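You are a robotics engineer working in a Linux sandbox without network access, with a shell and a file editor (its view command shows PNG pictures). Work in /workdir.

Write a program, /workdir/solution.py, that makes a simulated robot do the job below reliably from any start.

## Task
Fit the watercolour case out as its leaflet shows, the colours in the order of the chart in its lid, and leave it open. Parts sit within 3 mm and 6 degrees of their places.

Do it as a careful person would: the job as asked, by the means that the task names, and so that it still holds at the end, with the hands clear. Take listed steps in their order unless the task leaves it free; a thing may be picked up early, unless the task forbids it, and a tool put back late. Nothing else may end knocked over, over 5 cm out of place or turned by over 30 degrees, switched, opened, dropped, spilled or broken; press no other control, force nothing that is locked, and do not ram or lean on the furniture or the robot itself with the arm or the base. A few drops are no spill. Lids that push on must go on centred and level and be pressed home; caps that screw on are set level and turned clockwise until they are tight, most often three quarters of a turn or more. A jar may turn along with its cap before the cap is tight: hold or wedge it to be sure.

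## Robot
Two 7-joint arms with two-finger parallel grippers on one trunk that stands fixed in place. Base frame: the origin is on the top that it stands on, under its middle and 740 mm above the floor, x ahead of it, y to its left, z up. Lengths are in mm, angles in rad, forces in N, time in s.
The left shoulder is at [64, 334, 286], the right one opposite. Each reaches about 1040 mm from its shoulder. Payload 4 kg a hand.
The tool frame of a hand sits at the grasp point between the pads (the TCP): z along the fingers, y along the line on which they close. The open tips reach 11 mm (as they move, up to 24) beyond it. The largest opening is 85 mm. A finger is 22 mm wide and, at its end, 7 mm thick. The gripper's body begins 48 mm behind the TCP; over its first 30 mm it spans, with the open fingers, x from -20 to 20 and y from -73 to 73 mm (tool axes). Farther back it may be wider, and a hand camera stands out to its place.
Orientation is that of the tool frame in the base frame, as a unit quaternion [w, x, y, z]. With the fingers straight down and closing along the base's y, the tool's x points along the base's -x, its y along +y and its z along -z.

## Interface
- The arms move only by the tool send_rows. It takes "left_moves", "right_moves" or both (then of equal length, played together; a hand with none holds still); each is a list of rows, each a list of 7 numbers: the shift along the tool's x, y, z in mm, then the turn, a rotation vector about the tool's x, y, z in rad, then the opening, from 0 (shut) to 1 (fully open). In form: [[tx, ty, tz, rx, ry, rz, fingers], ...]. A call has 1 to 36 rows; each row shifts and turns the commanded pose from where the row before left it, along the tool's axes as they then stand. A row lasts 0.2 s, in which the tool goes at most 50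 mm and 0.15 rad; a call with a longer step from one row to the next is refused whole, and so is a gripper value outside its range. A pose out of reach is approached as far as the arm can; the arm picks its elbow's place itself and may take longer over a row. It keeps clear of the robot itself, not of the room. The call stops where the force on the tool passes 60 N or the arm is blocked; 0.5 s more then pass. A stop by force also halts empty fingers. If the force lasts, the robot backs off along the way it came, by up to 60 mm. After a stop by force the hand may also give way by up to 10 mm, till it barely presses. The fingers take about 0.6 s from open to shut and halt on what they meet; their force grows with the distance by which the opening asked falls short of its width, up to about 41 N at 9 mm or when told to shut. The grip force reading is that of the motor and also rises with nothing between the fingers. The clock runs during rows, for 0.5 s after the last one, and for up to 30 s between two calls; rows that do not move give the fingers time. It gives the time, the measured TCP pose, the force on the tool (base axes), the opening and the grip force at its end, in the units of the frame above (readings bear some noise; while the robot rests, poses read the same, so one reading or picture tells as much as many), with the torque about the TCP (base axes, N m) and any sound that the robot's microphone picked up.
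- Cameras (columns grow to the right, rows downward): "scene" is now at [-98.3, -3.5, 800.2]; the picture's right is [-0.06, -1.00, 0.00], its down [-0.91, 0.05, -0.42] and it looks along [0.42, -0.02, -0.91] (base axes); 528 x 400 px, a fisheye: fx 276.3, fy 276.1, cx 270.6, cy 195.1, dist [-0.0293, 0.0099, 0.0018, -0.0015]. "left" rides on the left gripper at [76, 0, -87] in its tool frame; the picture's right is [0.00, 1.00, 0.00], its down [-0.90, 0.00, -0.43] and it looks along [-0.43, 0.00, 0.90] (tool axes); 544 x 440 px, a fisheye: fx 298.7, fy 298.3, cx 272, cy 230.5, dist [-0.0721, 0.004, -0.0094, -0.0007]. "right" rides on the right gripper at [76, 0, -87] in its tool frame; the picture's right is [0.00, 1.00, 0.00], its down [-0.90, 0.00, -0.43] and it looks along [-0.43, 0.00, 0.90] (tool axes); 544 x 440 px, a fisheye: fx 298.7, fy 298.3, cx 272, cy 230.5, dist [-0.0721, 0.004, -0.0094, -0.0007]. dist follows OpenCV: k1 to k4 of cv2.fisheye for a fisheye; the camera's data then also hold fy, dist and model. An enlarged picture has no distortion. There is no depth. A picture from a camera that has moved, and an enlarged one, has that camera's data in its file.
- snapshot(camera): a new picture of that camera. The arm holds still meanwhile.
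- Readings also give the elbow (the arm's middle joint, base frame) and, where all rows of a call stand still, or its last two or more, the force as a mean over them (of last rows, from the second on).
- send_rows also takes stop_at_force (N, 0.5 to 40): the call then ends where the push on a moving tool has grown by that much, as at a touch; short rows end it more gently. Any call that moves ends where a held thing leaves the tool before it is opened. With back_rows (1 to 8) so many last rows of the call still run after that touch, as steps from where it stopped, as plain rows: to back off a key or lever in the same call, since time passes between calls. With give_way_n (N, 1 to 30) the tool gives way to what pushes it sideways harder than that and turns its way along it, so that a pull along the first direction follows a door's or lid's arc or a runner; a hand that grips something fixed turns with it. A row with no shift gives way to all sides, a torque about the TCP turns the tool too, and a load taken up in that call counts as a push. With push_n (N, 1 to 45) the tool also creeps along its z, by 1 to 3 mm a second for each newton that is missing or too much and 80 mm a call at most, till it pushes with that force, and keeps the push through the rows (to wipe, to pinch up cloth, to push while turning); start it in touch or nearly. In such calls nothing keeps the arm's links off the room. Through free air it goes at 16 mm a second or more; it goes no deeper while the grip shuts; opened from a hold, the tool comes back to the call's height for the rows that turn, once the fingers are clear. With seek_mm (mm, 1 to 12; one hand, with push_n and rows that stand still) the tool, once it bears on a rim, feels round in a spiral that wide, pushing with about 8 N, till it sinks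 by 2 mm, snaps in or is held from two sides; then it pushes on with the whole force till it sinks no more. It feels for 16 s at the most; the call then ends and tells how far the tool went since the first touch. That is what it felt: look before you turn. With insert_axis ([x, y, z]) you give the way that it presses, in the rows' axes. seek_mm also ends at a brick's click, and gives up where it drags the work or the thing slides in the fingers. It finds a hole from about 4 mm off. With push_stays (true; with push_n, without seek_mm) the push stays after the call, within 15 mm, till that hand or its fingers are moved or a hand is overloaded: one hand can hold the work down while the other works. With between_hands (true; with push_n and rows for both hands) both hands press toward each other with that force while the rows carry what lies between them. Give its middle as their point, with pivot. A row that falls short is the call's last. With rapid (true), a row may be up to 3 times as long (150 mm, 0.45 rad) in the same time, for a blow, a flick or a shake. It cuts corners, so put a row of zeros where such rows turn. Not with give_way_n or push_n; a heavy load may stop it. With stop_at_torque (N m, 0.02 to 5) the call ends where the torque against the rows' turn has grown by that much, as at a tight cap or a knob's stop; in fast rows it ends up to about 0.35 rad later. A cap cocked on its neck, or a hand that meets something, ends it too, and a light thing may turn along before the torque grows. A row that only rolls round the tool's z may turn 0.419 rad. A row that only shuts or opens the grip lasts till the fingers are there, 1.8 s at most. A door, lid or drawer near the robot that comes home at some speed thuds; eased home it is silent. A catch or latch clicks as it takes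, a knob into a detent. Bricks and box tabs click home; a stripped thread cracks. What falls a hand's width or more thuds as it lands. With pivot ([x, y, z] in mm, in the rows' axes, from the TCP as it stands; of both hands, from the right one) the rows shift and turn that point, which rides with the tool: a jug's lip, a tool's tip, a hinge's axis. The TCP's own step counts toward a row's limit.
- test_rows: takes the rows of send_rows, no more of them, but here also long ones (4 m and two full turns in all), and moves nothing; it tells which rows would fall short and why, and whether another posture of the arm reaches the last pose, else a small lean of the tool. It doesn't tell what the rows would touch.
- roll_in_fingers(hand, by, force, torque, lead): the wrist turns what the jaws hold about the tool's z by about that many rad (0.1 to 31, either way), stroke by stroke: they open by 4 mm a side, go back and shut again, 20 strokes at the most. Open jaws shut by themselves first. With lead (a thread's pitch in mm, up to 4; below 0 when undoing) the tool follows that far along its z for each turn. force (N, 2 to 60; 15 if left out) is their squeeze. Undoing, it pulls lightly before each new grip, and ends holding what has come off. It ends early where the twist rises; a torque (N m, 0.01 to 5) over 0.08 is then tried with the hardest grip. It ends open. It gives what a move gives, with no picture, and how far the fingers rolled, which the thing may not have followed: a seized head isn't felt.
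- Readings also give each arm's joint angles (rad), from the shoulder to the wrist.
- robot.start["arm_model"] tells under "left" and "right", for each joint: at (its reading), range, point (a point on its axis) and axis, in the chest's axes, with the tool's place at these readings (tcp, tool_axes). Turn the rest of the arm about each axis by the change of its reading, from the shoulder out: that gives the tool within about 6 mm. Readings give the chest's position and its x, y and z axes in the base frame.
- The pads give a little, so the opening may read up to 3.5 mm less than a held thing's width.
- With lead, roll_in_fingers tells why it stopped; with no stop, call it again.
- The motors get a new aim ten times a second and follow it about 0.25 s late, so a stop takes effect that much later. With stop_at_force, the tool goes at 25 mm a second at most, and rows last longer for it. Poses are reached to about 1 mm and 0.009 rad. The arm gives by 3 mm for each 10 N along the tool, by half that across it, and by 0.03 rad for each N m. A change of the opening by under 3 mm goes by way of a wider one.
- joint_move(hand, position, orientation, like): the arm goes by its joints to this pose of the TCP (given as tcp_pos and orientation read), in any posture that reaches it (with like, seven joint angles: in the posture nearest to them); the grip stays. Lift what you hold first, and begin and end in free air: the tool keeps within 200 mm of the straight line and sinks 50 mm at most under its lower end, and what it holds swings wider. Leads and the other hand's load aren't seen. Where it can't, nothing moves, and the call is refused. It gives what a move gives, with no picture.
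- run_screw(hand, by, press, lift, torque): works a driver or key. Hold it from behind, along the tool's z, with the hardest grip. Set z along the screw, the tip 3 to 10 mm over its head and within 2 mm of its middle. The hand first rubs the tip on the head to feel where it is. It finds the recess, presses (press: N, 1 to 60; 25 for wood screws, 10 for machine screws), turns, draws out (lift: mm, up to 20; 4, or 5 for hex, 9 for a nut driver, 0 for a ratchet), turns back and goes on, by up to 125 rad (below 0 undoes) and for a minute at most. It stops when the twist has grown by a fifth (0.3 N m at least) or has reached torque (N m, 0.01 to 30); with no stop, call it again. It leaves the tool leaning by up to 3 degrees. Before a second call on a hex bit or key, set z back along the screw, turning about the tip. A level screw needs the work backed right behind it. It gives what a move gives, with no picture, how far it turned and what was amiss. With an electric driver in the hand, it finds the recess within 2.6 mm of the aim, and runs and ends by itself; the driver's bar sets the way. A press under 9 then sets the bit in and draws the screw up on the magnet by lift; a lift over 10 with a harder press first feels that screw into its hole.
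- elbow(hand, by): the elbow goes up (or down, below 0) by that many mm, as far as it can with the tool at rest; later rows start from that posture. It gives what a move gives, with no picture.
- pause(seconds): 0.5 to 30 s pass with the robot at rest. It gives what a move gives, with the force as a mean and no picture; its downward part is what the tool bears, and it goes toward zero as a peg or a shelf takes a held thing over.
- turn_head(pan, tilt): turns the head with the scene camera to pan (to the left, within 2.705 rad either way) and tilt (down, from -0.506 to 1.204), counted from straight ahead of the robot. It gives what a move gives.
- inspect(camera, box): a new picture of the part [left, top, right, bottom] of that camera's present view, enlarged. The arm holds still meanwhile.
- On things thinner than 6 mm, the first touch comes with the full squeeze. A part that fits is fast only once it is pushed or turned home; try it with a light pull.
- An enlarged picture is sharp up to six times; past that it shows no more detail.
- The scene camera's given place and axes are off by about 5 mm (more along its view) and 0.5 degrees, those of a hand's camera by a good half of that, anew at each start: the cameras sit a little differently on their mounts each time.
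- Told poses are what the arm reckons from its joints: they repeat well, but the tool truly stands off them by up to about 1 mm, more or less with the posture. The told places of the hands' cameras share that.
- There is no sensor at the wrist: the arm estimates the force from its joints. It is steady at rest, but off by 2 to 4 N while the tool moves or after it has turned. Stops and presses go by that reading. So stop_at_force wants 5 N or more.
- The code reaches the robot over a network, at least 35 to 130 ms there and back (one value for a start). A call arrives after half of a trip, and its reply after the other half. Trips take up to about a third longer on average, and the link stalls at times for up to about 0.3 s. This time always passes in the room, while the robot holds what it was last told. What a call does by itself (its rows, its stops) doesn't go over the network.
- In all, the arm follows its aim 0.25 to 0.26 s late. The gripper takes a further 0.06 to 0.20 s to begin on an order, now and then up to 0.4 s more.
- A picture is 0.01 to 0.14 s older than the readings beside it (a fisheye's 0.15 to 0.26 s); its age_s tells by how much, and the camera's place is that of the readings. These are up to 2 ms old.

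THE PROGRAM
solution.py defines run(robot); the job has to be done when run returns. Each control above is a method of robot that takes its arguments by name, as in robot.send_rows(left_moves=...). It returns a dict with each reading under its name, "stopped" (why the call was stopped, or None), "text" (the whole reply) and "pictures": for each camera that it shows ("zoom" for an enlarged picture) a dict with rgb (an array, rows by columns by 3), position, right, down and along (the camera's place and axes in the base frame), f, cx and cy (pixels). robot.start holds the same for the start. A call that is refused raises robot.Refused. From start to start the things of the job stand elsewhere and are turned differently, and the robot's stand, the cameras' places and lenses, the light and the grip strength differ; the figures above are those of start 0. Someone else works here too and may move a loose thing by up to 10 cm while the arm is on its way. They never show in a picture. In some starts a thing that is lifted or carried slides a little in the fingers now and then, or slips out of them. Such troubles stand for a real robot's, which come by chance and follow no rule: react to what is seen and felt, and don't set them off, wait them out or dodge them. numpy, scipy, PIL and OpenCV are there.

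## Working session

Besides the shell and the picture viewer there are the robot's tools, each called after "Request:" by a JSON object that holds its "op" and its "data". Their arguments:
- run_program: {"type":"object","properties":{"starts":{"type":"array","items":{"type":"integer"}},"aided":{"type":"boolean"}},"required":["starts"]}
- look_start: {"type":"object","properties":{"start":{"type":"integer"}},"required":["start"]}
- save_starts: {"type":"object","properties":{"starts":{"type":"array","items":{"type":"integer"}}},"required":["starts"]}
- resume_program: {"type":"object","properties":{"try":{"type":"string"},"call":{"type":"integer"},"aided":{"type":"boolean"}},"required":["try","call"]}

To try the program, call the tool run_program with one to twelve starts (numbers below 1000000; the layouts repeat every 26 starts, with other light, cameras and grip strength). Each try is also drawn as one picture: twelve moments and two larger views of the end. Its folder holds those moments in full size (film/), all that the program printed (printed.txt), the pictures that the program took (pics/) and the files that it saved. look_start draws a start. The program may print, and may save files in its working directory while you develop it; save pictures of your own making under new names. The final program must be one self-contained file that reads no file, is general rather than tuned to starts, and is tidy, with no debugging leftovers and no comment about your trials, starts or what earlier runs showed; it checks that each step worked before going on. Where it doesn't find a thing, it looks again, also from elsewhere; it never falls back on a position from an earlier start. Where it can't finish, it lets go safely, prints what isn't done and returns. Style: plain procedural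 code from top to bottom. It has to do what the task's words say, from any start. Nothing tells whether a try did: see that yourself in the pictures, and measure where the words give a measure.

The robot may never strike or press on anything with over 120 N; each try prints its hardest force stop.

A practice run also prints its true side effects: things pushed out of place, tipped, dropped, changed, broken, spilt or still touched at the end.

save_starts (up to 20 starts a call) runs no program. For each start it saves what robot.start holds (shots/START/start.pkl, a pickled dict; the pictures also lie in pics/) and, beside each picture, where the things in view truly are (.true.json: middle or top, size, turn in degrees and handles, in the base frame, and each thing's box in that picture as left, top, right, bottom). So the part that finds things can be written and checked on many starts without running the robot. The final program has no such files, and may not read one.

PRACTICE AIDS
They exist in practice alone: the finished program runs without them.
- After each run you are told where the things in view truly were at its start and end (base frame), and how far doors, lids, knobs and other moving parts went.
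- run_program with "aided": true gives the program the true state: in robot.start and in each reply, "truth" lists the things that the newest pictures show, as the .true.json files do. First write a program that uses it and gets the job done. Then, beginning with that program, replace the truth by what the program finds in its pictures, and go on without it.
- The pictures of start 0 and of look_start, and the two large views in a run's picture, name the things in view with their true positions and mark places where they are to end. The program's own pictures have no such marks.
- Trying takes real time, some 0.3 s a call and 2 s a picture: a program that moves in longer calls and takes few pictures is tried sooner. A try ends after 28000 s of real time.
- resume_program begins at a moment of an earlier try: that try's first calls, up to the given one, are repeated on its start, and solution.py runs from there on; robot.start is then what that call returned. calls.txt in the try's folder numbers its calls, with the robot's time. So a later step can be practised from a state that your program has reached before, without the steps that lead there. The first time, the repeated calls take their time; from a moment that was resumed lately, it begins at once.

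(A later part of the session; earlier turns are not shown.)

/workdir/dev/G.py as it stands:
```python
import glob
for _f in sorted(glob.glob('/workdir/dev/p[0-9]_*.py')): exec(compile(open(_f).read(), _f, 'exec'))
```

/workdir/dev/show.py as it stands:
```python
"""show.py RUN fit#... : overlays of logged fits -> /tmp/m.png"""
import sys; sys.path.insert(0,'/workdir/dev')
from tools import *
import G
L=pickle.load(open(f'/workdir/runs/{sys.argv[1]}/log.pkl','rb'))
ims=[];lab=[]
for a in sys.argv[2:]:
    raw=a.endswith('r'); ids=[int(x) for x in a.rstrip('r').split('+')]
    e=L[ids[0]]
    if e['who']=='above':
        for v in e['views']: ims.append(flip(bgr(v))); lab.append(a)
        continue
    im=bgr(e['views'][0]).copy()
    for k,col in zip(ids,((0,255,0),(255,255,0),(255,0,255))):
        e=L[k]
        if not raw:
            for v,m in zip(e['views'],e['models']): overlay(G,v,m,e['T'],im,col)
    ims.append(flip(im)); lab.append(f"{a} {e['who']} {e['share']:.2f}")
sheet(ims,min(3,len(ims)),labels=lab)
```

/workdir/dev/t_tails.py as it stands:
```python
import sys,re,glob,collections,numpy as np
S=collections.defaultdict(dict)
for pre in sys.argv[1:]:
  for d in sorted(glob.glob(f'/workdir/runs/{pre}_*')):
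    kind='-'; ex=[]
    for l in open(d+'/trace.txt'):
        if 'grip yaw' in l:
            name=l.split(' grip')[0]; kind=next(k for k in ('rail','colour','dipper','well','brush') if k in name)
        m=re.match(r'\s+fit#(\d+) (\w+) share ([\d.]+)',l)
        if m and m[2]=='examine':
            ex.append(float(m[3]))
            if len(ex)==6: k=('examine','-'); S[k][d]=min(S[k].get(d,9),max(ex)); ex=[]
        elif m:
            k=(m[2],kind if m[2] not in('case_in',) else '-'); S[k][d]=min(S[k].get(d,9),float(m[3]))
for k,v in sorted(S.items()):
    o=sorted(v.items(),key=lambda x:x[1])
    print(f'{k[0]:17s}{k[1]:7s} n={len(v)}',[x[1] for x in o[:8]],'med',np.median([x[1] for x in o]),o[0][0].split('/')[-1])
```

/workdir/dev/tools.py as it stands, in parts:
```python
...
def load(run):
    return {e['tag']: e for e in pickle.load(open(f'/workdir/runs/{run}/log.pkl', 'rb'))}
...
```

Request:
{"op": "run_program", "data": {"starts": [30101,30202,30303,30404,30505,30606,30707,30808,30909,31010,31111,31212]}}

```text
start 30101: the program ran to its end; ended at 361 s after 298 calls; force stops 0; side effects: none; picture: runs/034_start30101/film.png
truly, at the start (base frame, mm): pan rail middle [466.0, -375.0, 15.0], turned 90.0 degrees; pan rail middle [466.0, -185.0, 15.0], turned 90.0 degrees; watercolour block middle [391.0, -30.0, 17.0], turned 90.0 degrees; watercolour block middle [311.0, -450.0, 17.0], turned 96.0 degrees; watercolour block middle [311.0, -110.0, 17.0], turned 85.0 degrees; watercolour block middle [391.0, -530.0, 17.0], turned 88.0 degrees; watercolour block middle [311.0, -530.0, 17.0], turned 97.0 degrees; watercolour block middle [391.0, -110.0, 17.0], turned 86.0 degrees; watercolour block middle [391.0, -450.0,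 17.0], turned 86.0 degrees; watercolour block middle [311.0, -30.0, 17.0], turned 97.0 degrees; mixing well middle [231.0, -110.0, 18.0], turned 90.0 degrees; brass dipper middle [231.0, -30.0, 22.0], turned 90.0 degrees; travel brush middle [235.0, -495.0, 23.0], turned 90.0 degrees; painting t-shirt middle [362.0, -724.0, 38.0], its own corners (two of the hem, then the upper outer ends) [[370.0, -804.0, 6.0], [358.0, -732.0, 5.0], [460.0, -675.0, 5.0], [286.0, -779.0, 5.0]], the middle of its top edge [386.0, -637.0, 12.0], 20% lying open; basket middle [371.0, -728.0, 35.0], turned 0.0 degrees; watercolour case lid middle [204.0, -280.0, 89.0], turned to 105.0 degrees (shut 0.0, open 105.0)
truly, at the end (base frame, mm): pan rail middle [277.0, -309.0, 21.0], turned 90.0 degrees; pan rail middle [355.0, -310.0, 21.0], turned 90.0 degrees; watercolour block middle [276.0, -362.0, 27.0], turned 90.0 degrees; watercolour block middle [277.0, -327.0, 27.0], turned 90.0 degrees; watercolour block middle [276.0, -291.0, 27.0], turned 90.0 degrees; watercolour block middle [277.0, -255.0, 27.0], turned 89.0 degrees; watercolour block middle [354.0, -364.0, 27.0], turned 89.0 degrees; watercolour block middle [354.0, -328.0, 27.0], turned 89.0 degrees; watercolour block middle [355.0, -292.0, 27.0], turned 90.0 degrees; watercolour block middle [356.0, -256.0, 27.0], turned 89.0 degrees; mixing well middle [352.0, -200.0, 24.0], turned 89.0 degrees; brass dipper middle [280.0, -200.0, 28.0], turned 90.0 degrees; travel brush middle [315.0, -310.0, 32.0], turned 90.0 degrees; watercolour case lid middle [204.0, -279.0, 88.0], turned to 105.0 degrees (shut 0.0, open 105.0); watercolour case middle [316.0, -280.0, 22.0], turned 90.0 degrees; paint box board middle [351.0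, -280.0, 13.0], turned 90.0 degrees
truly, parts that move: watercolour case lid turns from 0 (shut) to 105 (open) degrees: 105 at the start, 105 to 105 on the way, 105 at the end
The case is fitted out and stands open.

start 30202: the program ran to its end; ended at 362 s after 307 calls; force stops 0; side effects: none; picture: runs/034_start30202/film.png
truly, at the start (base frame, mm): pan rail middle [466.0, -425.0, 15.0], turned 90.0 degrees; pan rail middle [466.0, -235.0, 15.0], turned 90.0 degrees; watercolour block middle [391.0, -80.0, 17.0], turned 90.0 degrees; watercolour block middle [311.0, -500.0, 17.0], turned 96.0 degrees; watercolour block middle [311.0, -160.0, 17.0], turned 85.0 degrees; watercolour block middle [391.0, -580.0, 17.0], turned 88.0 degrees; watercolour block middle [311.0, -580.0, 17.0], turned 97.0 degrees; watercolour block middle [391.0, -160.0, 17.0], turned 86.0 degrees; watercolour block middle [391.0, -500.0, 17.0], turned 86.0 degrees; watercolour block middle [311.0, -80.0, 17.0], turned 97.0 degrees; mixing well middle [231.0, -160.0, 18.0], turned 90.0 degrees; brass dipper middle [231.0, -80.0, 22.0], turned 90.0 degrees; travel brush middle [236.0, -545.0, 23.0], turned 90.0 degrees; painting t-shirt middle [362.0, -774.0, 38.0], its own corners (two of the hem, then the upper outer ends) [[370.0, -854.0, 6.0], [359.0, -782.0, 5.0], [460.0, -725.0, 5.0], [286.0, -829.0, 5.0]], the middle of its top edge [386.0, -686.0, 12.0], 20% lying open; basket middle [371.0, -778.0, 35.0], turned 0.0 degrees; paint box board middle [351.0, -330.0, 13.0], turned 90.0 degrees
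truly, at the end (base frame, mm): pan rail middle [278.0, -357.0, 21.0], turned 89.0 degrees; pan rail middle [355.0, -358.0, 21.0], turned 90.0 degrees; watercolour block middle [278.0, -411.0, 27.0], turned 89.0 degrees; watercolour block middle [279.0, -375.0, 27.0], turned 89.0 degrees; watercolour block middle [279.0, -339.0, 27.0], turned 89.0 degrees; watercolour block middle [280.0, -304.0, 27.0], turned 89.0 degrees; watercolour block middle [355.0, -412.0, 27.0], turned 90.0 degrees; watercolour block middle [355.0, -376.0, 27.0], turned 89.0 degrees; watercolour block middle [355.0, -340.0, 27.0], turned 89.0 degrees; watercolour block middle [356.0, -304.0, 27.0], turned 90.0 degrees; mixing well middle [353.0, -249.0, 24.0], turned 89.0 degrees; brass dipper middle [281.0, -249.0, 28.0], turned 90.0 degrees; travel brush middle [317.0, -359.0, 32.0], turned 89.0 degrees; watercolour case lid middle [205.0, -328.0, 88.0], turned to 105.0 degrees (shut 0.0, open 105.0); watercolour case middle [317.0, -329.0, 22.0], turned 89.0 degrees; paint box board middle [351.0, -330.0, 13.0], turned 90.0 degrees
truly, parts that move: watercolour case lid turns from 0 (shut) to 105 (open) degrees: 105 at the start, 105 to 105 on the way, 105 at the end
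The case is fitted out and stands open.

start 30303: the program ran to its end; ended at 364 s after 297 calls; force stops 0; side effects: none; picture: runs/034_start30303/film.png
truly, at the start (base frame, mm): pan rail middle [466.0, -375.0, 15.0], turned 90.0 degrees; pan rail middle [466.0, -185.0, 15.0], turned 90.0 degrees; watercolour block middle [391.0, -30.0, 17.0], turned 90.0 degrees; watercolour block middle [311.0, -450.0, 17.0], turned 96.0 degrees; watercolour block middle [311.0, -110.0, 17.0], turned 85.0 degrees; watercolour block middle [391.0, -530.0, 17.0], turned 88.0 degrees; watercolour block middle [311.0, -530.0, 17.0], turned 97.0 degrees; watercolour block middle [391.0, -110.0, 17.0], turned 86.0 degrees; watercolour block middle [391.0, -450.0, 17.0], turned 86.0 degrees; watercolour block middle [311.0, -30.0, 17.0], turned 97.0 degrees; mixing well middle [231.0, -110.0, 18.0], turned 90.0 degrees; brass dipper middle [231.0, -30.0, 22.0], turned 90.0 degrees; travel brush middle [236.0, -495.0, 23.0], turned 90.0 degrees; watercolour case lid middle [204.0, -280.0, 89.0], turned to 105.0 degrees (shut 0.0, open 105.0); painting t-shirt middle [362.0, -724.0, 38.0], its own corners (two of the hem, then the upper outer ends) [[370.0, -804.0, 6.0], [359.0, -732.0, 5.0], [460.0, -675.0, 5.0], [286.0, -779.0, 5.0]], the middle of its top edge [386.0, -636.0, 12.0], 20% lying open; watercolour case middle [316.0, -280.0, 22.0], turned 90.0 degrees
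truly, at the end (base frame, mm): pan rail middle [278.0, -308.0, 21.0], turned 90.0 degrees; pan rail middle [355.0, -310.0, 21.0], turned 90.0 degrees; watercolour block middle [278.0, -362.0, 27.0], turned 90.0 degrees; watercolour block middle [279.0, -327.0, 27.0], turned 90.0 degrees; watercolour block middle [278.0, -291.0, 27.0], turned 90.0 degrees; watercolour block middle [278.0, -255.0, 27.0], turned 90.0 degrees; watercolour block middle [355.0, -364.0, 27.0], turned 90.0 degrees; watercolour block middle [355.0, -327.0, 27.0], turned 90.0 degrees; watercolour block middle [356.0, -292.0, 27.0], turned 90.0 degrees; watercolour block middle [355.0, -256.0, 27.0], turned 90.0 degrees; mixing well middle [353.0, -200.0, 24.0], turned 90.0 degrees; brass dipper middle [281.0, -200.0, 28.0], turned 90.0 degrees; travel brush middle [316.0, -309.0, 32.0], turned 90.0 degrees; watercolour case lid middle [205.0, -279.0, 88.0], turned to 105.0 degrees (shut 0.0, open 105.0); watercolour case middle [317.0, -280.0, 22.0], turned 90.0 degrees; paint box board middle [351.0, -280.0, 13.0], turned 90.0 degrees
truly, parts that move: watercolour case lid turns from 0 (shut) to 105 (open) degrees: 105 at the start, 105 to 105 on the way, 105 at the end
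The case is fitted out and stands open.

start 30404: the program ran to its end; ended at 370 s after 323 calls; force stops 0; side effects: none; picture: runs/034_start30404/film.png
truly, at the start (base frame, mm): pan rail middle [466.0, -425.0, 15.0], turned 90.0 degrees; pan rail middle [466.0, -235.0, 15.0], turned 90.0 degrees; watercolour block middle [391.0, -80.0, 17.0], turned 90.0 degrees; watercolour block middle [311.0, -500.0, 17.0], turned 96.0 degrees; watercolour block middle [311.0, -160.0, 17.0], turned 85.0 degrees; watercolour block middle [391.0, -580.0, 17.0], turned 88.0 degrees; watercolour block middle [311.0, -580.0, 17.0], turned 97.0 degrees; watercolour block middle [391.0, -160.0, 17.0], turned 86.0 degrees; watercolour block middle [391.0, -500.0, 17.0], turned 86.0 degrees; watercolour block middle [311.0, -80.0, 17.0], turned 97.0 degrees; mixing well middle [231.0, -160.0, 18.0], turned 90.0 degrees; brass dipper middle [231.0, -80.0, 22.0], turned 90.0 degrees; travel brush middle [235.0, -545.0, 23.0], turned 90.0 degrees; empty paint tube middle [261.0, 98.0, 45.0], turned 90.0 degrees; brass nozzle middle [261.0, 158.0, 29.0], turned 90.0 degrees; painting t-shirt middle [362.0, -774.0, 38.0], its own corners (two of the hem, then the upper outer ends) [[370.0, -854.0, 6.0], [358.0, -782.0, 5.0], [460.0, -725.0, 5.0], [286.0, -829.0, 5.0]], the middle of its top edge [386.0, -687.0, 12.0], 20% lying open
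truly, at the end (base frame, mm): pan rail middle [278.0, -358.0, 21.0], turned 90.0 degrees; pan rail middle [356.0, -359.0, 21.0], turned 90.0 degrees; watercolour block middle [278.0, -412.0, 27.0], turned 90.0 degrees; watercolour block middle [278.0, -376.0, 27.0], turned 90.0 degrees; watercolour block middle [278.0, -340.0, 27.0], turned 90.0 degrees; watercolour block middle [278.0, -304.0, 27.0], turned 90.0 degrees; watercolour block middle [356.0, -414.0, 27.0], turned 90.0 degrees; watercolour block middle [357.0, -378.0, 27.0], turned 90.0 degrees; watercolour block middle [357.0, -341.0, 27.0], turned 90.0 degrees; watercolour block middle [357.0, -306.0, 27.0], turned 90.0 degrees; mixing well middle [353.0, -249.0, 24.0], turned 90.0 degrees; brass dipper middle [281.0, -249.0, 28.0], turned 90.0 degrees; travel brush middle [318.0, -359.0, 32.0], turned 90.0 degrees; watercolour case lid middle [206.0, -329.0, 88.0], turned to 105.0 degrees (shut 0.0, open 105.0); watercolour case middle [317.0, -330.0, 22.0], turned 90.0 degrees; paint box board middle [351.0, -330.0, 13.0], turned 90.0 degrees
truly, parts that move: watercolour case lid turns from 0 (shut) to 105 (open) degrees: 105 at the start, 105 to 105 on the way, 105 at the end
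The case is fitted out and stands open.

start 30505: the program ran to its end; ended at 353 s after 297 calls; force stops 0; side effects: none; picture: runs/034_start30505/film.png
truly, at the start (base frame, mm): pan rail middle [466.0, -425.0, 15.0], turned 90.0 degrees; pan rail middle [466.0, -235.0, 15.0], turned 90.0 degrees; watercolour block middle [391.0, -80.0, 17.0], turned 90.0 degrees; watercolour block middle [311.0, -500.0, 17.0], turned 96.0 degrees; watercolour block middle [311.0, -160.0, 17.0], turned 85.0 degrees; watercolour block middle [391.0, -580.0, 17.0], turned 88.0 degrees; watercolour block middle [311.0, -580.0, 17.0], turned 97.0 degrees; watercolour block middle [391.0, -160.0, 17.0], turned 86.0 degrees; watercolour block middle [391.0, -500.0, 17.0], turned 86.0 degrees; watercolour block middle [311.0, -80.0, 17.0], turned 97.0 degrees; mixing well middle [231.0, -160.0, 18.0], turned 90.0 degrees; brass dipper middle [231.0, -80.0, 22.0], turned 90.0 degrees; travel brush middle [235.0, -545.0, 23.0], turned 90.0 degrees; painting t-shirt middle [362.0, -774.0, 38.0], its own corners (two of the hem, then the upper outer ends) [[370.0, -854.0, 6.0], [358.0, -782.0, 5.0], [460.0, -725.0, 5.0], [286.0, -829.0, 5.0]], the middle of its top edge [386.0, -687.0, 12.0], 20% lying open; paint box board middle [351.0, -330.0, 13.0], turned 90.0 degrees; watercolour case middle [316.0, -330.0, 22.0], turned 90.0 degrees
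truly, at the end (base frame, mm): pan rail middle [279.0, -358.0, 21.0], turned 90.0 degrees; pan rail middle [356.0, -359.0, 21.0], turned 90.0 degrees; watercolour block middle [279.0, -412.0, 27.0], turned 89.0 degrees; watercolour block middle [279.0, -376.0, 27.0], turned 89.0 degrees; watercolour block middle [279.0, -340.0, 27.0], turned 89.0 degrees; watercolour block middle [280.0, -304.0, 27.0], turned 90.0 degrees; watercolour block middle [355.0, -412.0, 27.0], turned 89.0 degrees; watercolour block middle [356.0, -376.0, 27.0], turned 90.0 degrees; watercolour block middle [356.0, -341.0, 27.0], turned 90.0 degrees; watercolour block middle [357.0, -305.0, 27.0], turned 89.0 degrees; mixing well middle [353.0, -249.0, 24.0], turned 90.0 degrees; brass dipper middle [281.0, -250.0, 28.0], turned 90.0 degrees; travel brush middle [316.0, -359.0, 32.0], turned 90.0 degrees; watercolour case lid middle [205.0, -329.0, 88.0], turned to 105.0 degrees (shut 0.0, open 105.0); watercolour case middle [317.0, -329.0, 22.0], turned 90.0 degrees; paint box board middle [351.0, -330.0, 13.0], turned 90.0 degrees
truly, parts that move: watercolour case lid turns from 0 (shut) to 105 (open) degrees: 105 at the start, 105 to 105 on the way, 105 at the end
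The case is fitted out and stands open.

start 30606: the program ran to its end; ended at 360 s after 305 calls; force stops 0; side effects: none; picture: runs/034_start30606/film.png
truly, at the start (base frame, mm): pan rail middle [466.0, -375.0, 15.0], turned 90.0 degrees; pan rail middle [466.0, -185.0, 15.0], turned 90.0 degrees; watercolour block middle [391.0, -30.0, 17.0], turned 90.0 degrees; watercolour block middle [311.0, -450.0, 17.0], turned 96.0 degrees; watercolour block middle [311.0, -110.0, 17.0], turned 85.0 degrees; watercolour block middle [391.0, -530.0, 17.0], turned 88.0 degrees; watercolour block middle [311.0, -530.0, 17.0], turned 97.0 degrees; watercolour block middle [391.0, -110.0, 17.0], turned 86.0 degrees; watercolour block middle [391.0, -450.0, 17.0], turned 86.0 degrees; watercolour block middle [311.0, -30.0, 17.0], turned 97.0 degrees; mixing well middle [231.0, -110.0, 18.0], turned 90.0 degrees; brass dipper middle [231.0, -30.0, 22.0], turned 90.0 degrees; travel brush middle [235.0, -495.0, 23.0], turned 90.0 degrees; painting t-shirt middle [362.0, -724.0, 38.0], its own corners (two of the hem, then the upper outer ends) [[370.0, -804.0, 6.0], [358.0, -732.0, 5.0], [460.0, -675.0, 5.0], [286.0, -779.0, 5.0]], the middle of its top edge [386.0, -637.0, 12.0], 20% lying open; basket middle [371.0, -728.0, 35.0], turned 0.0 degrees; empty paint tube middle [261.0, 148.0, 45.0], turned 90.0 degrees
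truly, at the end (base frame, mm): pan rail middle [278.0, -308.0, 21.0], turned 90.0 degrees; pan rail middle [355.0, -308.0, 21.0], turned 90.0 degrees; watercolour block middle [278.0, -362.0, 27.0], turned 90.0 degrees; watercolour block middle [277.0, -327.0, 27.0], turned 90.0 degrees; watercolour block middle [278.0, -290.0, 27.0], turned 90.0 degrees; watercolour block middle [278.0, -254.0, 27.0], turned 89.0 degrees; watercolour block middle [356.0, -362.0, 27.0], turned 90.0 degrees; watercolour block middle [356.0, -326.0, 27.0], turned 90.0 degrees; watercolour block middle [356.0, -290.0, 27.0], turned 90.0 degrees; watercolour block middle [356.0, -254.0, 27.0], turned 90.0 degrees; mixing well middle [352.0, -199.0, 24.0], turned 89.0 degrees; brass dipper middle [280.0, -198.0, 28.0], turned 90.0 degrees; travel brush middle [317.0, -307.0, 32.0], turned 90.0 degrees; watercolour case lid middle [205.0, -278.0, 88.0], turned to 105.0 degrees (shut 0.0, open 105.0); watercolour case middle [317.0, -279.0, 22.0], turned 90.0 degrees; paint box board middle [351.0, -280.0, 13.0], turned 90.0 degrees
truly, parts that move: watercolour case lid turns from 0 (shut) to 105 (open) degrees: 105 at the start, 105 to 105 on the way, 105 at the end
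The case is fitted out and stands open.

start 30707: the program ran to its end; ended at 379 s after 296 calls; force stops 0; side effects: none; picture: runs/034_start30707/film.png
truly, at the start (base frame, mm): pan rail middle [466.0, -425.0, 15.0], turned 90.0 degrees; pan rail middle [466.0, -235.0, 15.0], turned 90.0 degrees; watercolour block middle [391.0, -80.0, 17.0], turned 90.0 degrees; watercolour block middle [311.0, -500.0, 17.0], turned 96.0 degrees; watercolour block middle [311.0, -160.0, 17.0], turned 85.0 degrees; watercolour block middle [391.0, -580.0, 17.0], turned 88.0 degrees; watercolour block middle [311.0, -580.0, 17.0], turned 97.0 degrees; watercolour block middle [391.0, -160.0, 17.0], turned 86.0 degrees; watercolour block middle [391.0, -500.0, 17.0], turned 86.0 degrees; watercolour block middle [311.0, -80.0, 17.0], turned 97.0 degrees; mixing well middle [231.0, -160.0, 18.0], turned 90.0 degrees; brass dipper middle [231.0, -80.0, 22.0], turned 90.0 degrees; travel brush middle [235.0, -545.0, 23.0], turned 90.0 degrees; paint box board middle [351.0, -330.0, 13.0], turned 90.0 degrees; watercolour case middle [316.0, -330.0, 22.0], turned 90.0 degrees; watercolour case lid middle [204.0, -330.0, 89.0], turned to 105.0 degrees (shut 0.0, open 105.0)
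truly, at the end (base frame, mm): pan rail middle [278.0, -358.0, 21.0], turned 89.0 degrees; pan rail middle [356.0, -359.0, 21.0], turned 90.0 degrees; watercolour block middle [278.0, -412.0, 27.0], turned 89.0 degrees; watercolour block middle [278.0, -376.0, 27.0], turned 90.0 degrees; watercolour block middle [278.0, -340.0, 27.0], turned 89.0 degrees; watercolour block middle [279.0, -305.0, 27.0], turned 89.0 degrees; watercolour block middle [355.0, -412.0, 27.0], turned 90.0 degrees; watercolour block middle [356.0, -377.0, 27.0], turned 89.0 degrees; watercolour block middle [356.0, -340.0, 27.0], turned 90.0 degrees; watercolour block middle [356.0, -305.0, 27.0], turned 89.0 degrees; mixing well middle [353.0, -250.0, 24.0], turned 82.0 degrees; brass dipper middle [281.0, -250.0, 28.0], turned 90.0 degrees; travel brush middle [317.0, -359.0, 32.0], turned 89.0 degrees; watercolour case lid middle [205.0, -329.0, 88.0], turned to 105.0 degrees (shut 0.0, open 105.0); watercolour case middle [317.0, -330.0, 22.0], turned 90.0 degrees; paint box board middle [351.0, -330.0, 13.0], turned 90.0 degrees
truly, parts that move: watercolour case lid turns from 0 (shut) to 105 (open) degrees: 105 at the start, 105 to 105 on the way, 105 at the end
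pick failed well 287.2
The case is fitted out and stands open.

start 30808: the program ran to its end; ended at 424 s after 332 calls; force stops 0; side effects: none; picture: runs/034_start30808/film.png
truly, at the start (base frame, mm): pan rail middle [466.0, -425.0, 15.0], turned 90.0 degrees; pan rail middle [466.0, -235.0, 15.0], turned 90.0 degrees; watercolour block middle [391.0, -80.0, 17.0], turned 90.0 degrees; watercolour block middle [311.0, -500.0, 17.0], turned 96.0 degrees; watercolour block middle [311.0, -160.0, 17.0], turned 85.0 degrees; watercolour block middle [391.0, -580.0, 17.0], turned 88.0 degrees; watercolour block middle [311.0, -580.0, 17.0], turned 97.0 degrees; watercolour block middle [391.0, -160.0, 17.0], turned 86.0 degrees; watercolour block middle [391.0, -500.0, 17.0], turned 86.0 degrees; watercolour block middle [311.0, -80.0, 17.0], turned 97.0 degrees; mixing well middle [231.0, -160.0, 18.0], turned 90.0 degrees; brass dipper middle [231.0, -80.0, 22.0], turned 90.0 degrees; travel brush middle [236.0, -545.0, 23.0], turned 90.0 degrees; empty paint tube middle [261.0, 98.0, 45.0], turned 90.0 degrees; painting t-shirt middle [362.0, -774.0, 38.0], its own corners (two of the hem, then the upper outer ends) [[370.0, -854.0, 6.0], [359.0, -782.0, 5.0], [460.0, -725.0, 5.0], [286.0, -829.0, 5.0]], the middle of its top edge [386.0, -686.0, 12.0], 20% lying open; brass nozzle middle [261.0, 158.0, 29.0], turned 90.0 degrees
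truly, at the end (base frame, mm): pan rail middle [277.0, -358.0, 21.0], turned 90.0 degrees; pan rail middle [355.0, -358.0, 21.0], turned 90.0 degrees; watercolour block middle [277.0, -412.0, 27.0], turned 90.0 degrees; watercolour block middle [277.0, -376.0, 27.0], turned 90.0 degrees; watercolour block middle [277.0, -339.0, 27.0], turned 90.0 degrees; watercolour block middle [277.0, -304.0, 27.0], turned 89.0 degrees; watercolour block middle [355.0, -412.0, 27.0], turned 90.0 degrees; watercolour block middle [355.0, -376.0, 27.0], turned 89.0 degrees; watercolour block middle [356.0, -340.0, 27.0], turned 90.0 degrees; watercolour block middle [356.0, -304.0, 27.0], turned 89.0 degrees; mixing well middle [352.0, -249.0, 24.0], turned 90.0 degrees; brass dipper middle [280.0, -249.0, 28.0], turned 96.0 degrees; travel brush middle [316.0, -359.0, 32.0], turned 90.0 degrees; watercolour case lid middle [204.0, -329.0, 88.0], turned to 105.0 degrees (shut 0.0, open 105.0); watercolour case middle [316.0, -329.0, 22.0], turned 90.0 degrees; paint box board middle [351.0, -330.0, 13.0], turned 90.0 degrees
truly, parts that move: watercolour case lid turns from 0 (shut) to 105 (open) degrees: 105 at the start, 105 to 105 on the way, 105 at the end
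pick failed rail by the hinge 28.1
pick failed colour 2 of the chart 132.4
The case is fitted out and stands open.

start 30909: the program ran to its end; ended at 478 s after 369 calls; force stops 0; side effects: none; picture: runs/034_start30909/film.png
truly, at the start (base frame, mm): pan rail middle [466.0, -425.0, 15.0], turned 90.0 degrees; pan rail middle [466.0, -235.0, 15.0], turned 90.0 degrees; watercolour block middle [391.0, -80.0, 17.0], turned 90.0 degrees; watercolour block middle [311.0, -500.0, 17.0], turned 96.0 degrees; watercolour block middle [311.0, -160.0, 17.0], turned 85.0 degrees; watercolour block middle [391.0, -580.0, 17.0], turned 88.0 degrees; watercolour block middle [311.0, -580.0, 17.0], turned 97.0 degrees; watercolour block middle [391.0, -160.0, 17.0], turned 86.0 degrees; watercolour block middle [391.0, -500.0, 17.0], turned 86.0 degrees; watercolour block middle [311.0, -80.0, 17.0], turned 97.0 degrees; mixing well middle [231.0, -160.0, 18.0], turned 90.0 degrees; brass dipper middle [231.0, -80.0, 22.0], turned 90.0 degrees; travel brush middle [235.0, -545.0, 23.0], turned 90.0 degrees; painting t-shirt middle [362.0, -774.0, 38.0], its own corners (two of the hem, then the upper outer ends) [[370.0, -854.0, 6.0], [358.0, -782.0, 5.0], [460.0, -725.0, 5.0], [286.0, -829.0, 5.0]], the middle of its top edge [386.0, -687.0, 12.0], 20% lying open; basket middle [371.0, -778.0, 35.0], turned 0.0 degrees; empty paint tube middle [261.0, 98.0, 45.0], turned 90.0 degrees
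truly, at the end (base frame, mm): pan rail middle [277.0, -358.0, 21.0], turned 89.0 degrees; pan rail middle [354.0, -359.0, 21.0], turned 89.0 degrees; watercolour block middle [277.0, -412.0, 27.0], turned 89.0 degrees; watercolour block middle [277.0, -376.0, 27.0], turned 90.0 degrees; watercolour block middle [278.0, -340.0, 27.0], turned 89.0 degrees; watercolour block middle [278.0, -304.0, 27.0], turned 89.0 degrees; watercolour block middle [354.0, -413.0, 27.0], turned 89.0 degrees; watercolour block middle [355.0, -378.0, 27.0], turned 89.0 degrees; watercolour block middle [354.0, -341.0, 27.0], turned 89.0 degrees; watercolour block middle [355.0, -306.0, 27.0], turned 89.0 degrees; mixing well middle [352.0, -250.0, 24.0], turned 89.0 degrees; brass dipper middle [280.0, -249.0, 28.0], turned 90.0 degrees; travel brush middle [315.0, -359.0, 32.0], turned 90.0 degrees; watercolour case lid middle [204.0, -329.0, 88.0], turned to 105.0 degrees (shut 0.0, open 105.0); watercolour case middle [316.0, -330.0, 22.0], turned 89.0 degrees; paint box board middle [351.0, -330.0, 13.0], turned 90.0 degrees
truly, parts that move: watercolour case lid turns from 0 (shut) to 105 (open) degrees: 105 at the start, 105 to 105 on the way, 105 at the end
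not down colour 1 of the chart 92.7
not down colour 1 of the chart 109.9
not down colour 1 of the chart 117.0
not down colour 1 of the chart 134.2
set_in failed colour 1 of the chart 146.0
pick failed well 384.8
The case is fitted out and stands open.

start 31010: the program ran to its end; ended at 388 s after 317 calls; force stops 0; side effects: none; picture: runs/034_start31010/film.png
truly, at the start (base frame, mm): pan rail middle [466.0, -425.0, 15.0], turned 90.0 degrees; pan rail middle [466.0, -235.0, 15.0], turned 90.0 degrees; watercolour block middle [391.0, -80.0, 17.0], turned 90.0 degrees; watercolour block middle [311.0, -500.0, 17.0], turned 96.0 degrees; watercolour block middle [311.0, -160.0, 17.0], turned 85.0 degrees; watercolour block middle [391.0, -580.0, 17.0], turned 88.0 degrees; watercolour block middle [311.0, -580.0, 17.0], turned 97.0 degrees; watercolour block middle [391.0, -160.0, 17.0], turned 86.0 degrees; watercolour block middle [391.0, -500.0, 17.0], turned 86.0 degrees; watercolour block middle [311.0, -80.0, 17.0], turned 97.0 degrees; mixing well middle [231.0, -160.0, 18.0], turned 90.0 degrees; brass dipper middle [231.0, -80.0, 22.0], turned 90.0 degrees; travel brush middle [235.0, -545.0, 23.0], turned 90.0 degrees; empty paint tube middle [261.0, 98.0, 45.0], turned 90.0 degrees; brass nozzle middle [261.0, 158.0, 29.0], turned 90.0 degrees; watercolour case lid middle [204.0, -330.0, 89.0], turned to 105.0 degrees (shut 0.0, open 105.0)
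truly, at the end (base frame, mm): pan rail middle [278.0, -358.0, 21.0], turned 90.0 degrees; pan rail middle [355.0, -359.0, 21.0], turned 90.0 degrees; watercolour block middle [278.0, -412.0, 27.0], turned 90.0 degrees; watercolour block middle [279.0, -376.0, 27.0], turned 90.0 degrees; watercolour block middle [279.0, -340.0, 27.0], turned 90.0 degrees; watercolour block middle [279.0, -304.0, 27.0], turned 90.0 degrees; watercolour block middle [355.0, -413.0, 27.0], turned 89.0 degrees; watercolour block middle [355.0, -377.0, 27.0], turned 90.0 degrees; watercolour block middle [356.0, -341.0, 27.0], turned 90.0 degrees; watercolour block middle [356.0, -305.0, 27.0], turned 90.0 degrees; mixing well middle [352.0, -250.0, 24.0], turned 90.0 degrees; brass dipper middle [280.0, -250.0, 28.0], turned 90.0 degrees; travel brush middle [316.0, -359.0, 32.0], turned 90.0 degrees; watercolour case lid middle [205.0, -329.0, 88.0], turned to 105.0 degrees (shut 0.0, open 105.0); watercolour case middle [317.0, -330.0, 22.0], turned 90.0 degrees; paint box board middle [351.0, -330.0, 13.0], turned 90.0 degrees
truly, parts that move: watercolour case lid turns from 0 (shut) to 105 (open) degrees: 105 at the start, 105 to 105 on the way, 105 at the end
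The case is fitted out and stands open.

start 31111: the program ran to its end; ended at 389 s after 327 calls; force stops 0; side effects: none; picture: runs/034_start31111/film.png
truly, at the start (base frame, mm): pan rail middle [466.0, -425.0, 15.0], turned 90.0 degrees; pan rail middle [466.0, -235.0, 15.0], turned 90.0 degrees; watercolour block middle [391.0, -80.0, 17.0], turned 90.0 degrees; watercolour block middle [311.0, -500.0, 17.0], turned 96.0 degrees; watercolour block middle [311.0, -160.0, 17.0], turned 85.0 degrees; watercolour block middle [391.0, -580.0, 17.0], turned 88.0 degrees; watercolour block middle [311.0, -580.0, 17.0], turned 97.0 degrees; watercolour block middle [391.0, -160.0, 17.0], turned 86.0 degrees; watercolour block middle [391.0, -500.0, 17.0], turned 86.0 degrees; watercolour block middle [311.0, -80.0, 17.0], turned 97.0 degrees; mixing well middle [231.0, -160.0, 18.0], turned 90.0 degrees; brass dipper middle [231.0, -80.0, 22.0], turned 90.0 degrees; travel brush middle [235.0, -545.0, 23.0], turned 90.0 degrees; watercolour case lid middle [204.0, -330.0, 89.0], turned to 105.0 degrees (shut 0.0, open 105.0); paint box board middle [351.0, -330.0, 13.0], turned 90.0 degrees; watercolour case middle [316.0, -330.0, 22.0], turned 90.0 degrees
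truly, at the end (base frame, mm): pan rail middle [277.0, -357.0, 21.0], turned 90.0 degrees; pan rail middle [355.0, -357.0, 21.0], turned 90.0 degrees; watercolour block middle [276.0, -411.0, 27.0], turned 90.0 degrees; watercolour block middle [276.0, -375.0, 27.0], turned 90.0 degrees; watercolour block middle [276.0, -339.0, 27.0], turned 90.0 degrees; watercolour block middle [277.0, -303.0, 27.0], turned 90.0 degrees; watercolour block middle [354.0, -411.0, 27.0], turned 90.0 degrees; watercolour block middle [355.0, -375.0, 27.0], turned 89.0 degrees; watercolour block middle [355.0, -339.0, 27.0], turned 90.0 degrees; watercolour block middle [356.0, -304.0, 27.0], turned 90.0 degrees; mixing well middle [352.0, -248.0, 24.0], turned 90.0 degrees; brass dipper middle [280.0, -248.0, 28.0], turned 89.0 degrees; travel brush middle [315.0, -357.0, 32.0], turned 90.0 degrees; watercolour case lid middle [204.0, -328.0, 88.0], turned to 105.0 degrees (shut 0.0, open 105.0); watercolour case middle [316.0, -329.0, 22.0], turned 90.0 degrees; paint box board middle [351.0, -330.0, 13.0], turned 90.0 degrees
truly, parts that move: watercolour case lid turns from 0 (shut) to 105 (open) degrees: 105 at the start, 105 to 105 on the way, 105 at the end
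set_in failed rail by the hinge 38.8
The case is fitted out and stands open.

start 31212: the program ran to its end; ended at 385 s after 318 calls; force stops 0; side effects: none; picture: runs/034_start31212/film.png
truly, at the start (base frame, mm): pan rail middle [466.0, -375.0, 15.0], turned 90.0 degrees; pan rail middle [466.0, -185.0, 15.0], turned 90.0 degrees; watercolour block middle [391.0, -30.0, 17.0], turned 90.0 degrees; watercolour block middle [311.0, -450.0, 17.0], turned 96.0 degrees; watercolour block middle [311.0, -110.0, 17.0], turned 85.0 degrees; watercolour block middle [391.0, -530.0, 17.0], turned 88.0 degrees; watercolour block middle [311.0, -530.0, 17.0], turned 97.0 degrees; watercolour block middle [391.0, -110.0, 17.0], turned 86.0 degrees; watercolour block middle [391.0, -450.0, 17.0], turned 86.0 degrees; watercolour block middle [311.0, -30.0, 17.0], turned 97.0 degrees; mixing well middle [231.0, -110.0, 18.0], turned 90.0 degrees; brass dipper middle [231.0, -30.0, 22.0], turned 90.0 degrees; travel brush middle [235.0, -495.0, 23.0], turned 90.0 degrees; painting t-shirt middle [362.0, -724.0, 38.0], its own corners (two of the hem, then the upper outer ends) [[370.0, -804.0, 6.0], [358.0, -732.0, 5.0], [460.0, -675.0, 5.0], [286.0, -779.0, 5.0]], the middle of its top edge [386.0, -637.0, 12.0], 20% lying open; basket middle [371.0, -728.0, 35.0], turned 0.0 degrees; watercolour case lid middle [204.0, -280.0, 89.0], turned to 105.0 degrees (shut 0.0, open 105.0)
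truly, at the end (base frame, mm): pan rail middle [277.0, -307.0, 21.0], turned 90.0 degrees; pan rail middle [355.0, -308.0, 21.0], turned 90.0 degrees; watercolour block middle [276.0, -361.0, 27.0], turned 90.0 degrees; watercolour block middle [276.0, -325.0, 27.0], turned 90.0 degrees; watercolour block middle [276.0, -289.0, 27.0], turned 89.0 degrees; watercolour block middle [276.0, -253.0, 27.0], turned 90.0 degrees; watercolour block middle [354.0, -362.0, 27.0], turned 90.0 degrees; watercolour block middle [354.0, -326.0, 27.0], turned 90.0 degrees; watercolour block middle [355.0, -290.0, 27.0], turned 90.0 degrees; watercolour block middle [355.0, -254.0, 27.0], turned 89.0 degrees; mixing well middle [352.0, -199.0, 24.0], turned 89.0 degrees; brass dipper middle [280.0, -198.0, 28.0], turned 89.0 degrees; travel brush middle [315.0, -308.0, 32.0], turned 89.0 degrees; watercolour case lid middle [204.0, -278.0, 88.0], turned to 105.0 degrees (shut 0.0, open 105.0); watercolour case middle [316.0, -279.0, 22.0], turned 90.0 degrees; paint box board middle [351.0, -280.0, 13.0], turned 90.0 degrees
truly, parts that move: watercolour case lid turns from 0 (shut) to 105 (open) degrees: 105 at the start, 105 to 105 on the way, 105 at the end
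The case is fitted out and stands open.
```

```bash
cd /workdir/dev; ls ../runs | tail -3; diff -q p4_job.py ../keep/v034/p4_job.py; for s in 30707 30808 30909 31111; do echo == $s; grep -E "sight_part share 0\.[0-5]|left the tool|FEEL|set_in False|SURVEY" ../runs/034_start$s/trace.txt | cut -c1-170; done; echo; grep -E "sight_held" ../runs/034_start30909/trace.txt | sed -n 5,10p; grep -E "sight_held" ../runs/034_start31111/trace.txt | head -3; python3 t_tails.py 034 | cut -c1-120
```

```text
034_start31010
034_start31111
034_start31212
== 30707
SURVEY 0 [ 316.77 -330.29   21.64    0.18    0.  ] [[467, -425, 20], [464, -236, 20], [392, -82, 24], [312, -501, 24], [312, -162, 24], [391, -581, 24], [312, -581, 24], 
   fit#92 sight_part share 0.03 d [-7.83  6.37  0.98  0.    0.01 -0.  ]
SURVEY 0 [ 317.71 -330.22   21.95   -0.16    0.  ] [[263, -65, 28], [235, -546, 23]]
== 30808
SURVEY 0 [ 315.86 -329.08   20.9     0.03    0.  ] [[468, -425, 20], [464, -236, 20], [390, -81, 24], [312, -498, 24], [312, -161, 24], [390, -581, 24], [310, -581, 24], 
   fit#10 sight_part share 0.53 d [ 2.71 -0.28  0.55 -0.01  0.03  0.07]
SURVEY 0 [ 316.6  -330.37   20.9     0.06    0.  ] [[466, -425, 20], [464, -233, 20], [390, -80, 24], [311, -499, 24], [313, -162, 24], [390, -580, 24], [310, -580, 24], 
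SURVEY 0 [ 316.05 -329.03   21.58   -0.59    0.  ] [[312, -513, 24], [312, -160, 24], [390, -579, 24], [310, -579, 24], [392, -160, 24], [390, -499, 24], [312, -81, 24], 
== 30909
SURVEY 0 [ 317.   -329.77   21.46    0.2     0.  ] [[467, -425, 20], [465, -236, 20], [392, -79, 24], [312, -498, 24], [312, -161, 24], [391, -581, 24], [311, -581, 24], 
   FEEL not down [6.7 6.4 6.6 6.4]
   FEEL not down [6.2 5.9 6.1 6. ]
   FEEL not down [5.9 6.2 6.2 5.9]
   FEEL not down [6.4 6.3 6.6 6.1]
  set_in False
SURVEY 0 [ 316.06 -329.41   21.58   -0.44    0.  ] [[390, -79, 24], [313, -500, 24], [311, -161, 24], [391, -581, 24], [312, -581, 24], [391, -161, 24], [391, -500, 24], 
   move rise t 384.8 stopped stopped in row 5 (right hand): the held thing left the tool; the comma  tcp [ 230.5 -158.    77.3] F [-0.4  0.1 -1.9] w 41.9 []
SURVEY 0 [ 315.91 -329.63   21.58   -0.44    0.  ] [[231, -160, 27], [236, -547, 23]]
== 31111
SURVEY 0 [ 315.99 -328.9    20.91    0.07    0.  ] [[466, -424, 20], [463, -236, 20], [391, -80, 24], [311, -500, 24], [311, -159, 24], [391, -580, 24], [311, -578, 24], 
   move travel t 38.8 stopped stopped in row 8 (right hand): the held thing left the tool; the comma  tcp [ 282.9 -356.7   63.3] F [ 0.7  1.3 -0.4] w 71.3 []
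  set_in False
SURVEY 0 [ 315.99 -328.59   20.91    0.04    0.  ] [[370, -380, 33], [464, -234, 20], [390, -80, 24], [311, -501, 24], [312, -159, 24], [391, -578, 24], [311, -578, 24], 

   fit#23 sight_held share 0.69 d [ 0.03 -0.12  6.58 -0.06  2.6   0.17]
   fit#26 sight_held share 0.82 d [-0.2  -0.   -0.22  0.   -0.54  0.22]
   fit#27 sight_held share 0.82 d [-0.04  0.01 -0.02  0.01 -0.03  0.07]
   fit#28 sight_held share 0.86 d [ 0.4   0.01  0.5  -0.1  -0.32 -0.28]
   fit#31 sight_held share 0.96 d [-0.36 -0.03 -0.52 -0.02  0.69  0.1 ]
   fit#32 sight_held share 0.83 d [-0.12  0.01 -0.01 -0.02 -0.77  0.18]
   fit#20 sight_held share 0.85 d [ 0.55  0.09 -0.01  0.06 -0.2  -0.19]
   fit#22 sight_held share 0.91 d [-0.08  0.01 -0.1  -0.03  0.06  0.07]
   fit#26 sight_held share 0.76 d [-0.19 -0.28 -0.03 -0.13  0.13  0.15]
calibrate_camera -       n=12 [0.86, 0.87, 0.87, 0.88, 0.88, 0.89, 0.91, 0.91] med 0.9 034_start30606
case_in          -       n=12 [0.72, 0.76, 0.81, 0.85, 0.86, 0.9, 0.9, 0.91] med 0.9 034_start30909
examine          -       n=12 [0.63, 0.73, 0.73, 0.74, 0.74, 0.75, 0.75, 0.75] med 0.75 034_start30808
over_block       brush   n=12 [0.87, 0.92, 0.92, 0.92, 0.94, 0.95, 0.96, 0.97] med 0.955 034_start30808
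over_brush       brush   n=12 [0.73, 0.78, 0.78, 0.78, 0.79, 0.81, 0.83, 0.84] med 0.8200000000000001 034_start30909
over_dipper      brush   n=12 [0.78, 0.8, 0.82, 0.85, 0.86, 0.86, 0.88, 0.9] med 0.87 034_start30909
over_well        brush   n=12 [0.82, 0.87, 0.88, 0.89, 0.89, 0.9, 0.9, 0.91] med 0.9 034_start30909
read_chart       -       n=12 [0.99, 0.99, 0.99, 0.99, 0.99, 1.0, 1.0, 1.0] med 1.0 034_start30202
sight_held       brush   n=12 [0.81, 0.82, 0.86, 0.89, 0.91, 0.92, 0.92, 0.92] med 0.92 034_start31010
sight_held       colour  n=12 [0.69, 0.79, 0.82, 0.82, 0.83, 0.84, 0.84, 0.84] med 0.84 034_start30909
sight_held       dipper  n=12 [0.78, 0.8, 0.82, 0.82, 0.83, 0.84, 0.85, 0.85] med 0.845 034_start30202
sight_held       rail    n=12 [0.65, 0.67, 0.69, 0.69, 0.71, 0.73, 0.73, 0.74] med 0.73 034_start30808
sight_held       well    n=12 [0.83, 0.83, 0.84, 0.86, 0.86, 0.86, 0.86, 0.87] med 0.86 034_start30202
sight_part       brush   n=12 [0.89, 0.91, 0.92, 0.94, 0.94, 0.95, 0.95, 0.95] med 0.95 034_start30202
sight_part       colour  n=12 [0.89, 0.9, 0.91, 0.91, 0.92, 0.92, 0.92, 0.92] med 0.92 034_start30202
sight_part       dipper  n=12 [0.88, 0.89, 0.9, 0.9, 0.9, 0.9, 0.91, 0.91] med 0.905 034_start30202
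sight_part       rail    n=12 [0.53, 0.83, 0.84, 0.85, 0.85, 0.86, 0.86, 0.87] med 0.86 034_start30808
sight_part       well    n=12 [0.03, 0.82, 0.82, 0.83, 0.83, 0.84, 0.87, 0.87] med 0.855 034_start30707
sight_place      brush   n=12 [0.56, 0.57, 0.58, 0.59, 0.6, 0.6, 0.6, 0.6] med 0.6 034_start31111
sight_place      colour  n=12 [0.56, 0.57, 0.59, 0.6, 0.6, 0.61, 0.65, 0.65] med 0.63 034_start31111
sight_place      dipper  n=12 [0.73, 0.75, 0.76, 0.78, 0.79, 0.8, 0.81, 0.81] med 0.805 034_start30909
sight_place      rail    n=12 [0.65, 0.69, 0.73, 0.73, 0.74, 0.76, 0.76, 0.76] med 0.76 034_start30909
sight_place      well    n=12 [0.63, 0.65, 0.69, 0.73, 0.73, 0.75, 0.8, 0.81] med 0.775 034_start30202
sits_in_place    brush   n=12 [0.73, 0.77, 0.78, 0.78, 0.81, 0.84, 0.84, 0.84] med 0.84 034_start30909
sits_in_place    colour  n=12 [0.93, 0.94, 0.95, 0.95, 0.96, 0.97, 0.97, 0.98] med 0.97 034_start30606
sits_in_place    dipper  n=12 [0.77, 0.82, 0.83, 0.85, 0.85, 0.86, 0.86, 0.88] med 0.86 034_start30909
sits_in_place    rail    n=12 [0.83, 0.84, 0.84, 0.84, 0.84, 0.85, 0.85, 0.85] med 0.85 034_start30202
sits_in_place    well    n=12 [0.84, 0.85, 0.88, 0.89, 0.89, 0.89, 0.91, 0.92] med 0.9 034_start30909
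```

```bash
cd /workdir/dev; sed -n '/^rail by the hinge grip/,+2p' ../runs/034_start30808/trace.txt | cut -c1-150; sed -n '/^colour 2 of the chart grip/,+8p' ../runs/034_start30808/trace.txt | cut -c1-190 | head -20; grep -n "case_in" ../runs/034_start30909/trace.txt ../runs/034_start30808/trace.txt| cut -c1-140; python3 - <<'E'
import pickle
L=pickle.load(open('/workdir/runs/034_start30808/log.pkl','rb'))
print([(i,e['who']) for i,e in enumerate(L) if e['who'] in('sight_part','above')][:10])
E
python3 show.py 034_start30808 10 10r
```

```text
rail by the hinge grip yaw 0 lean 0.07 off 0.0
   fit#10 sight_part share 0.53 d [ 2.71 -0.28  0.55 -0.01  0.03  0.07]
  part None
rail by the hinge grip yaw 0 lean 0.07 off 0.0
   fit#19 sight_part share 0.88 d [ 0.06  0.03 -0.07 -0.03 -0.13 -0.03]
  part [ 465.93 -424.86   19.6     0.08    0.13]
colour 2 of the chart grip yaw 91 lean -0.0 off 0.0
   fit#39 sight_part share 0.94 d [-0.84  0.41  0.08  0.   -0.07  5.27]
  part [ 310.75 -500.11   24.08   96.42    0.07]
   settle [-0.15  0.33  0.43] 0.004 F [ 0.9 -1.  -1.7]
   move lower t 129.6 stopped None guard tcp [ 310.4 -499.4   39.7] F [-0.5 -0.2  1.6] w 49.9 []
   lowered to 39.6 short by 0.1
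   move pick t 130.8 stopped None  tcp [ 310.9 -500.5   39.9] F [ 0.2 -0.5  0.7] w 40.0 []
   fit#41 case_in share 0.81 d [ 0.55  0.58 -0.28 -0.14  0.19 -0.59]
   fit#42 examine share 0.96 d [ 0.32 -1.36  6.07 -0.33  0.88  4.82]
colour 2 of the chart grip yaw 96 lean -0.0 off 0.0
   fit#48 sight_part share 0.95 d [ 0.15  0.01 -0.09 -0.   -0.09  0.05]
  part [ 311.57 -512.74   24.02   96.03    0.09]
   settle [-0.19 -0.33 -0.12] 0.0025 F [ 0.2 -0.1  2.2]
   move lower t 161.1 stopped None guard tcp [ 312.2 -513.1   39. ] F [ 0.1  1.  -0.1] w 50.6 []
   lowered to 39.6 short by -0.6
   move pick t 162.5 stopped None  tcp [ 312.2 -513.1   39.2] F [0.8 1.9 0.1] w 40.0 []
   fit#49 sight_held share 0.80 d [-0.03 -0.22  0.8  -0.08 -0.41 -0.42]
   fit#50 sight_place share 0.73 d [-0.37 -0.39 -0.    0.03 -0.16  0.02]
../runs/034_start30909/trace.txt:2:   fit#2 case_in share 0.87 d [-0.75 -1.13 -0.54  0.04 -0.13  0.2 ]
../runs/034_start30909/trace.txt:96:   fit#34 case_in share 0.86 d [-0.55  0.72 -0.05 -0.11  0.14 -0.44]
../runs/034_start30909/trace.txt:335:   fit#113 case_in share 0.72 d [ 0.17  0.04 -0.15 -0.01  0.06  0.23]
../runs/034_start30808/trace.txt:2:   fit#2 case_in share 0.89 d [-1.09 -0.66 -1.1   0.05 -0.15  0.03]
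../runs/034_start30808/trace.txt:14:   fit#12 case_in share 0.90 d [ 0.06 -0.53 -1.05 -0.04 -0.2   0.06]
../runs/034_start30808/trace.txt:100:   fit#41 case_in share 0.81 d [ 0.55  0.58 -0.28 -0.14  0.19 -0.59]
[(1, 'above'), (10, 'sight_part'), (11, 'above'), (19, 'sight_part'), (25, 'sight_part'), (31, 'sight_part'), (39, 'sight_part'), (40, 'above'), (48, 'sight_part'), (56, 'sight_part')]
```

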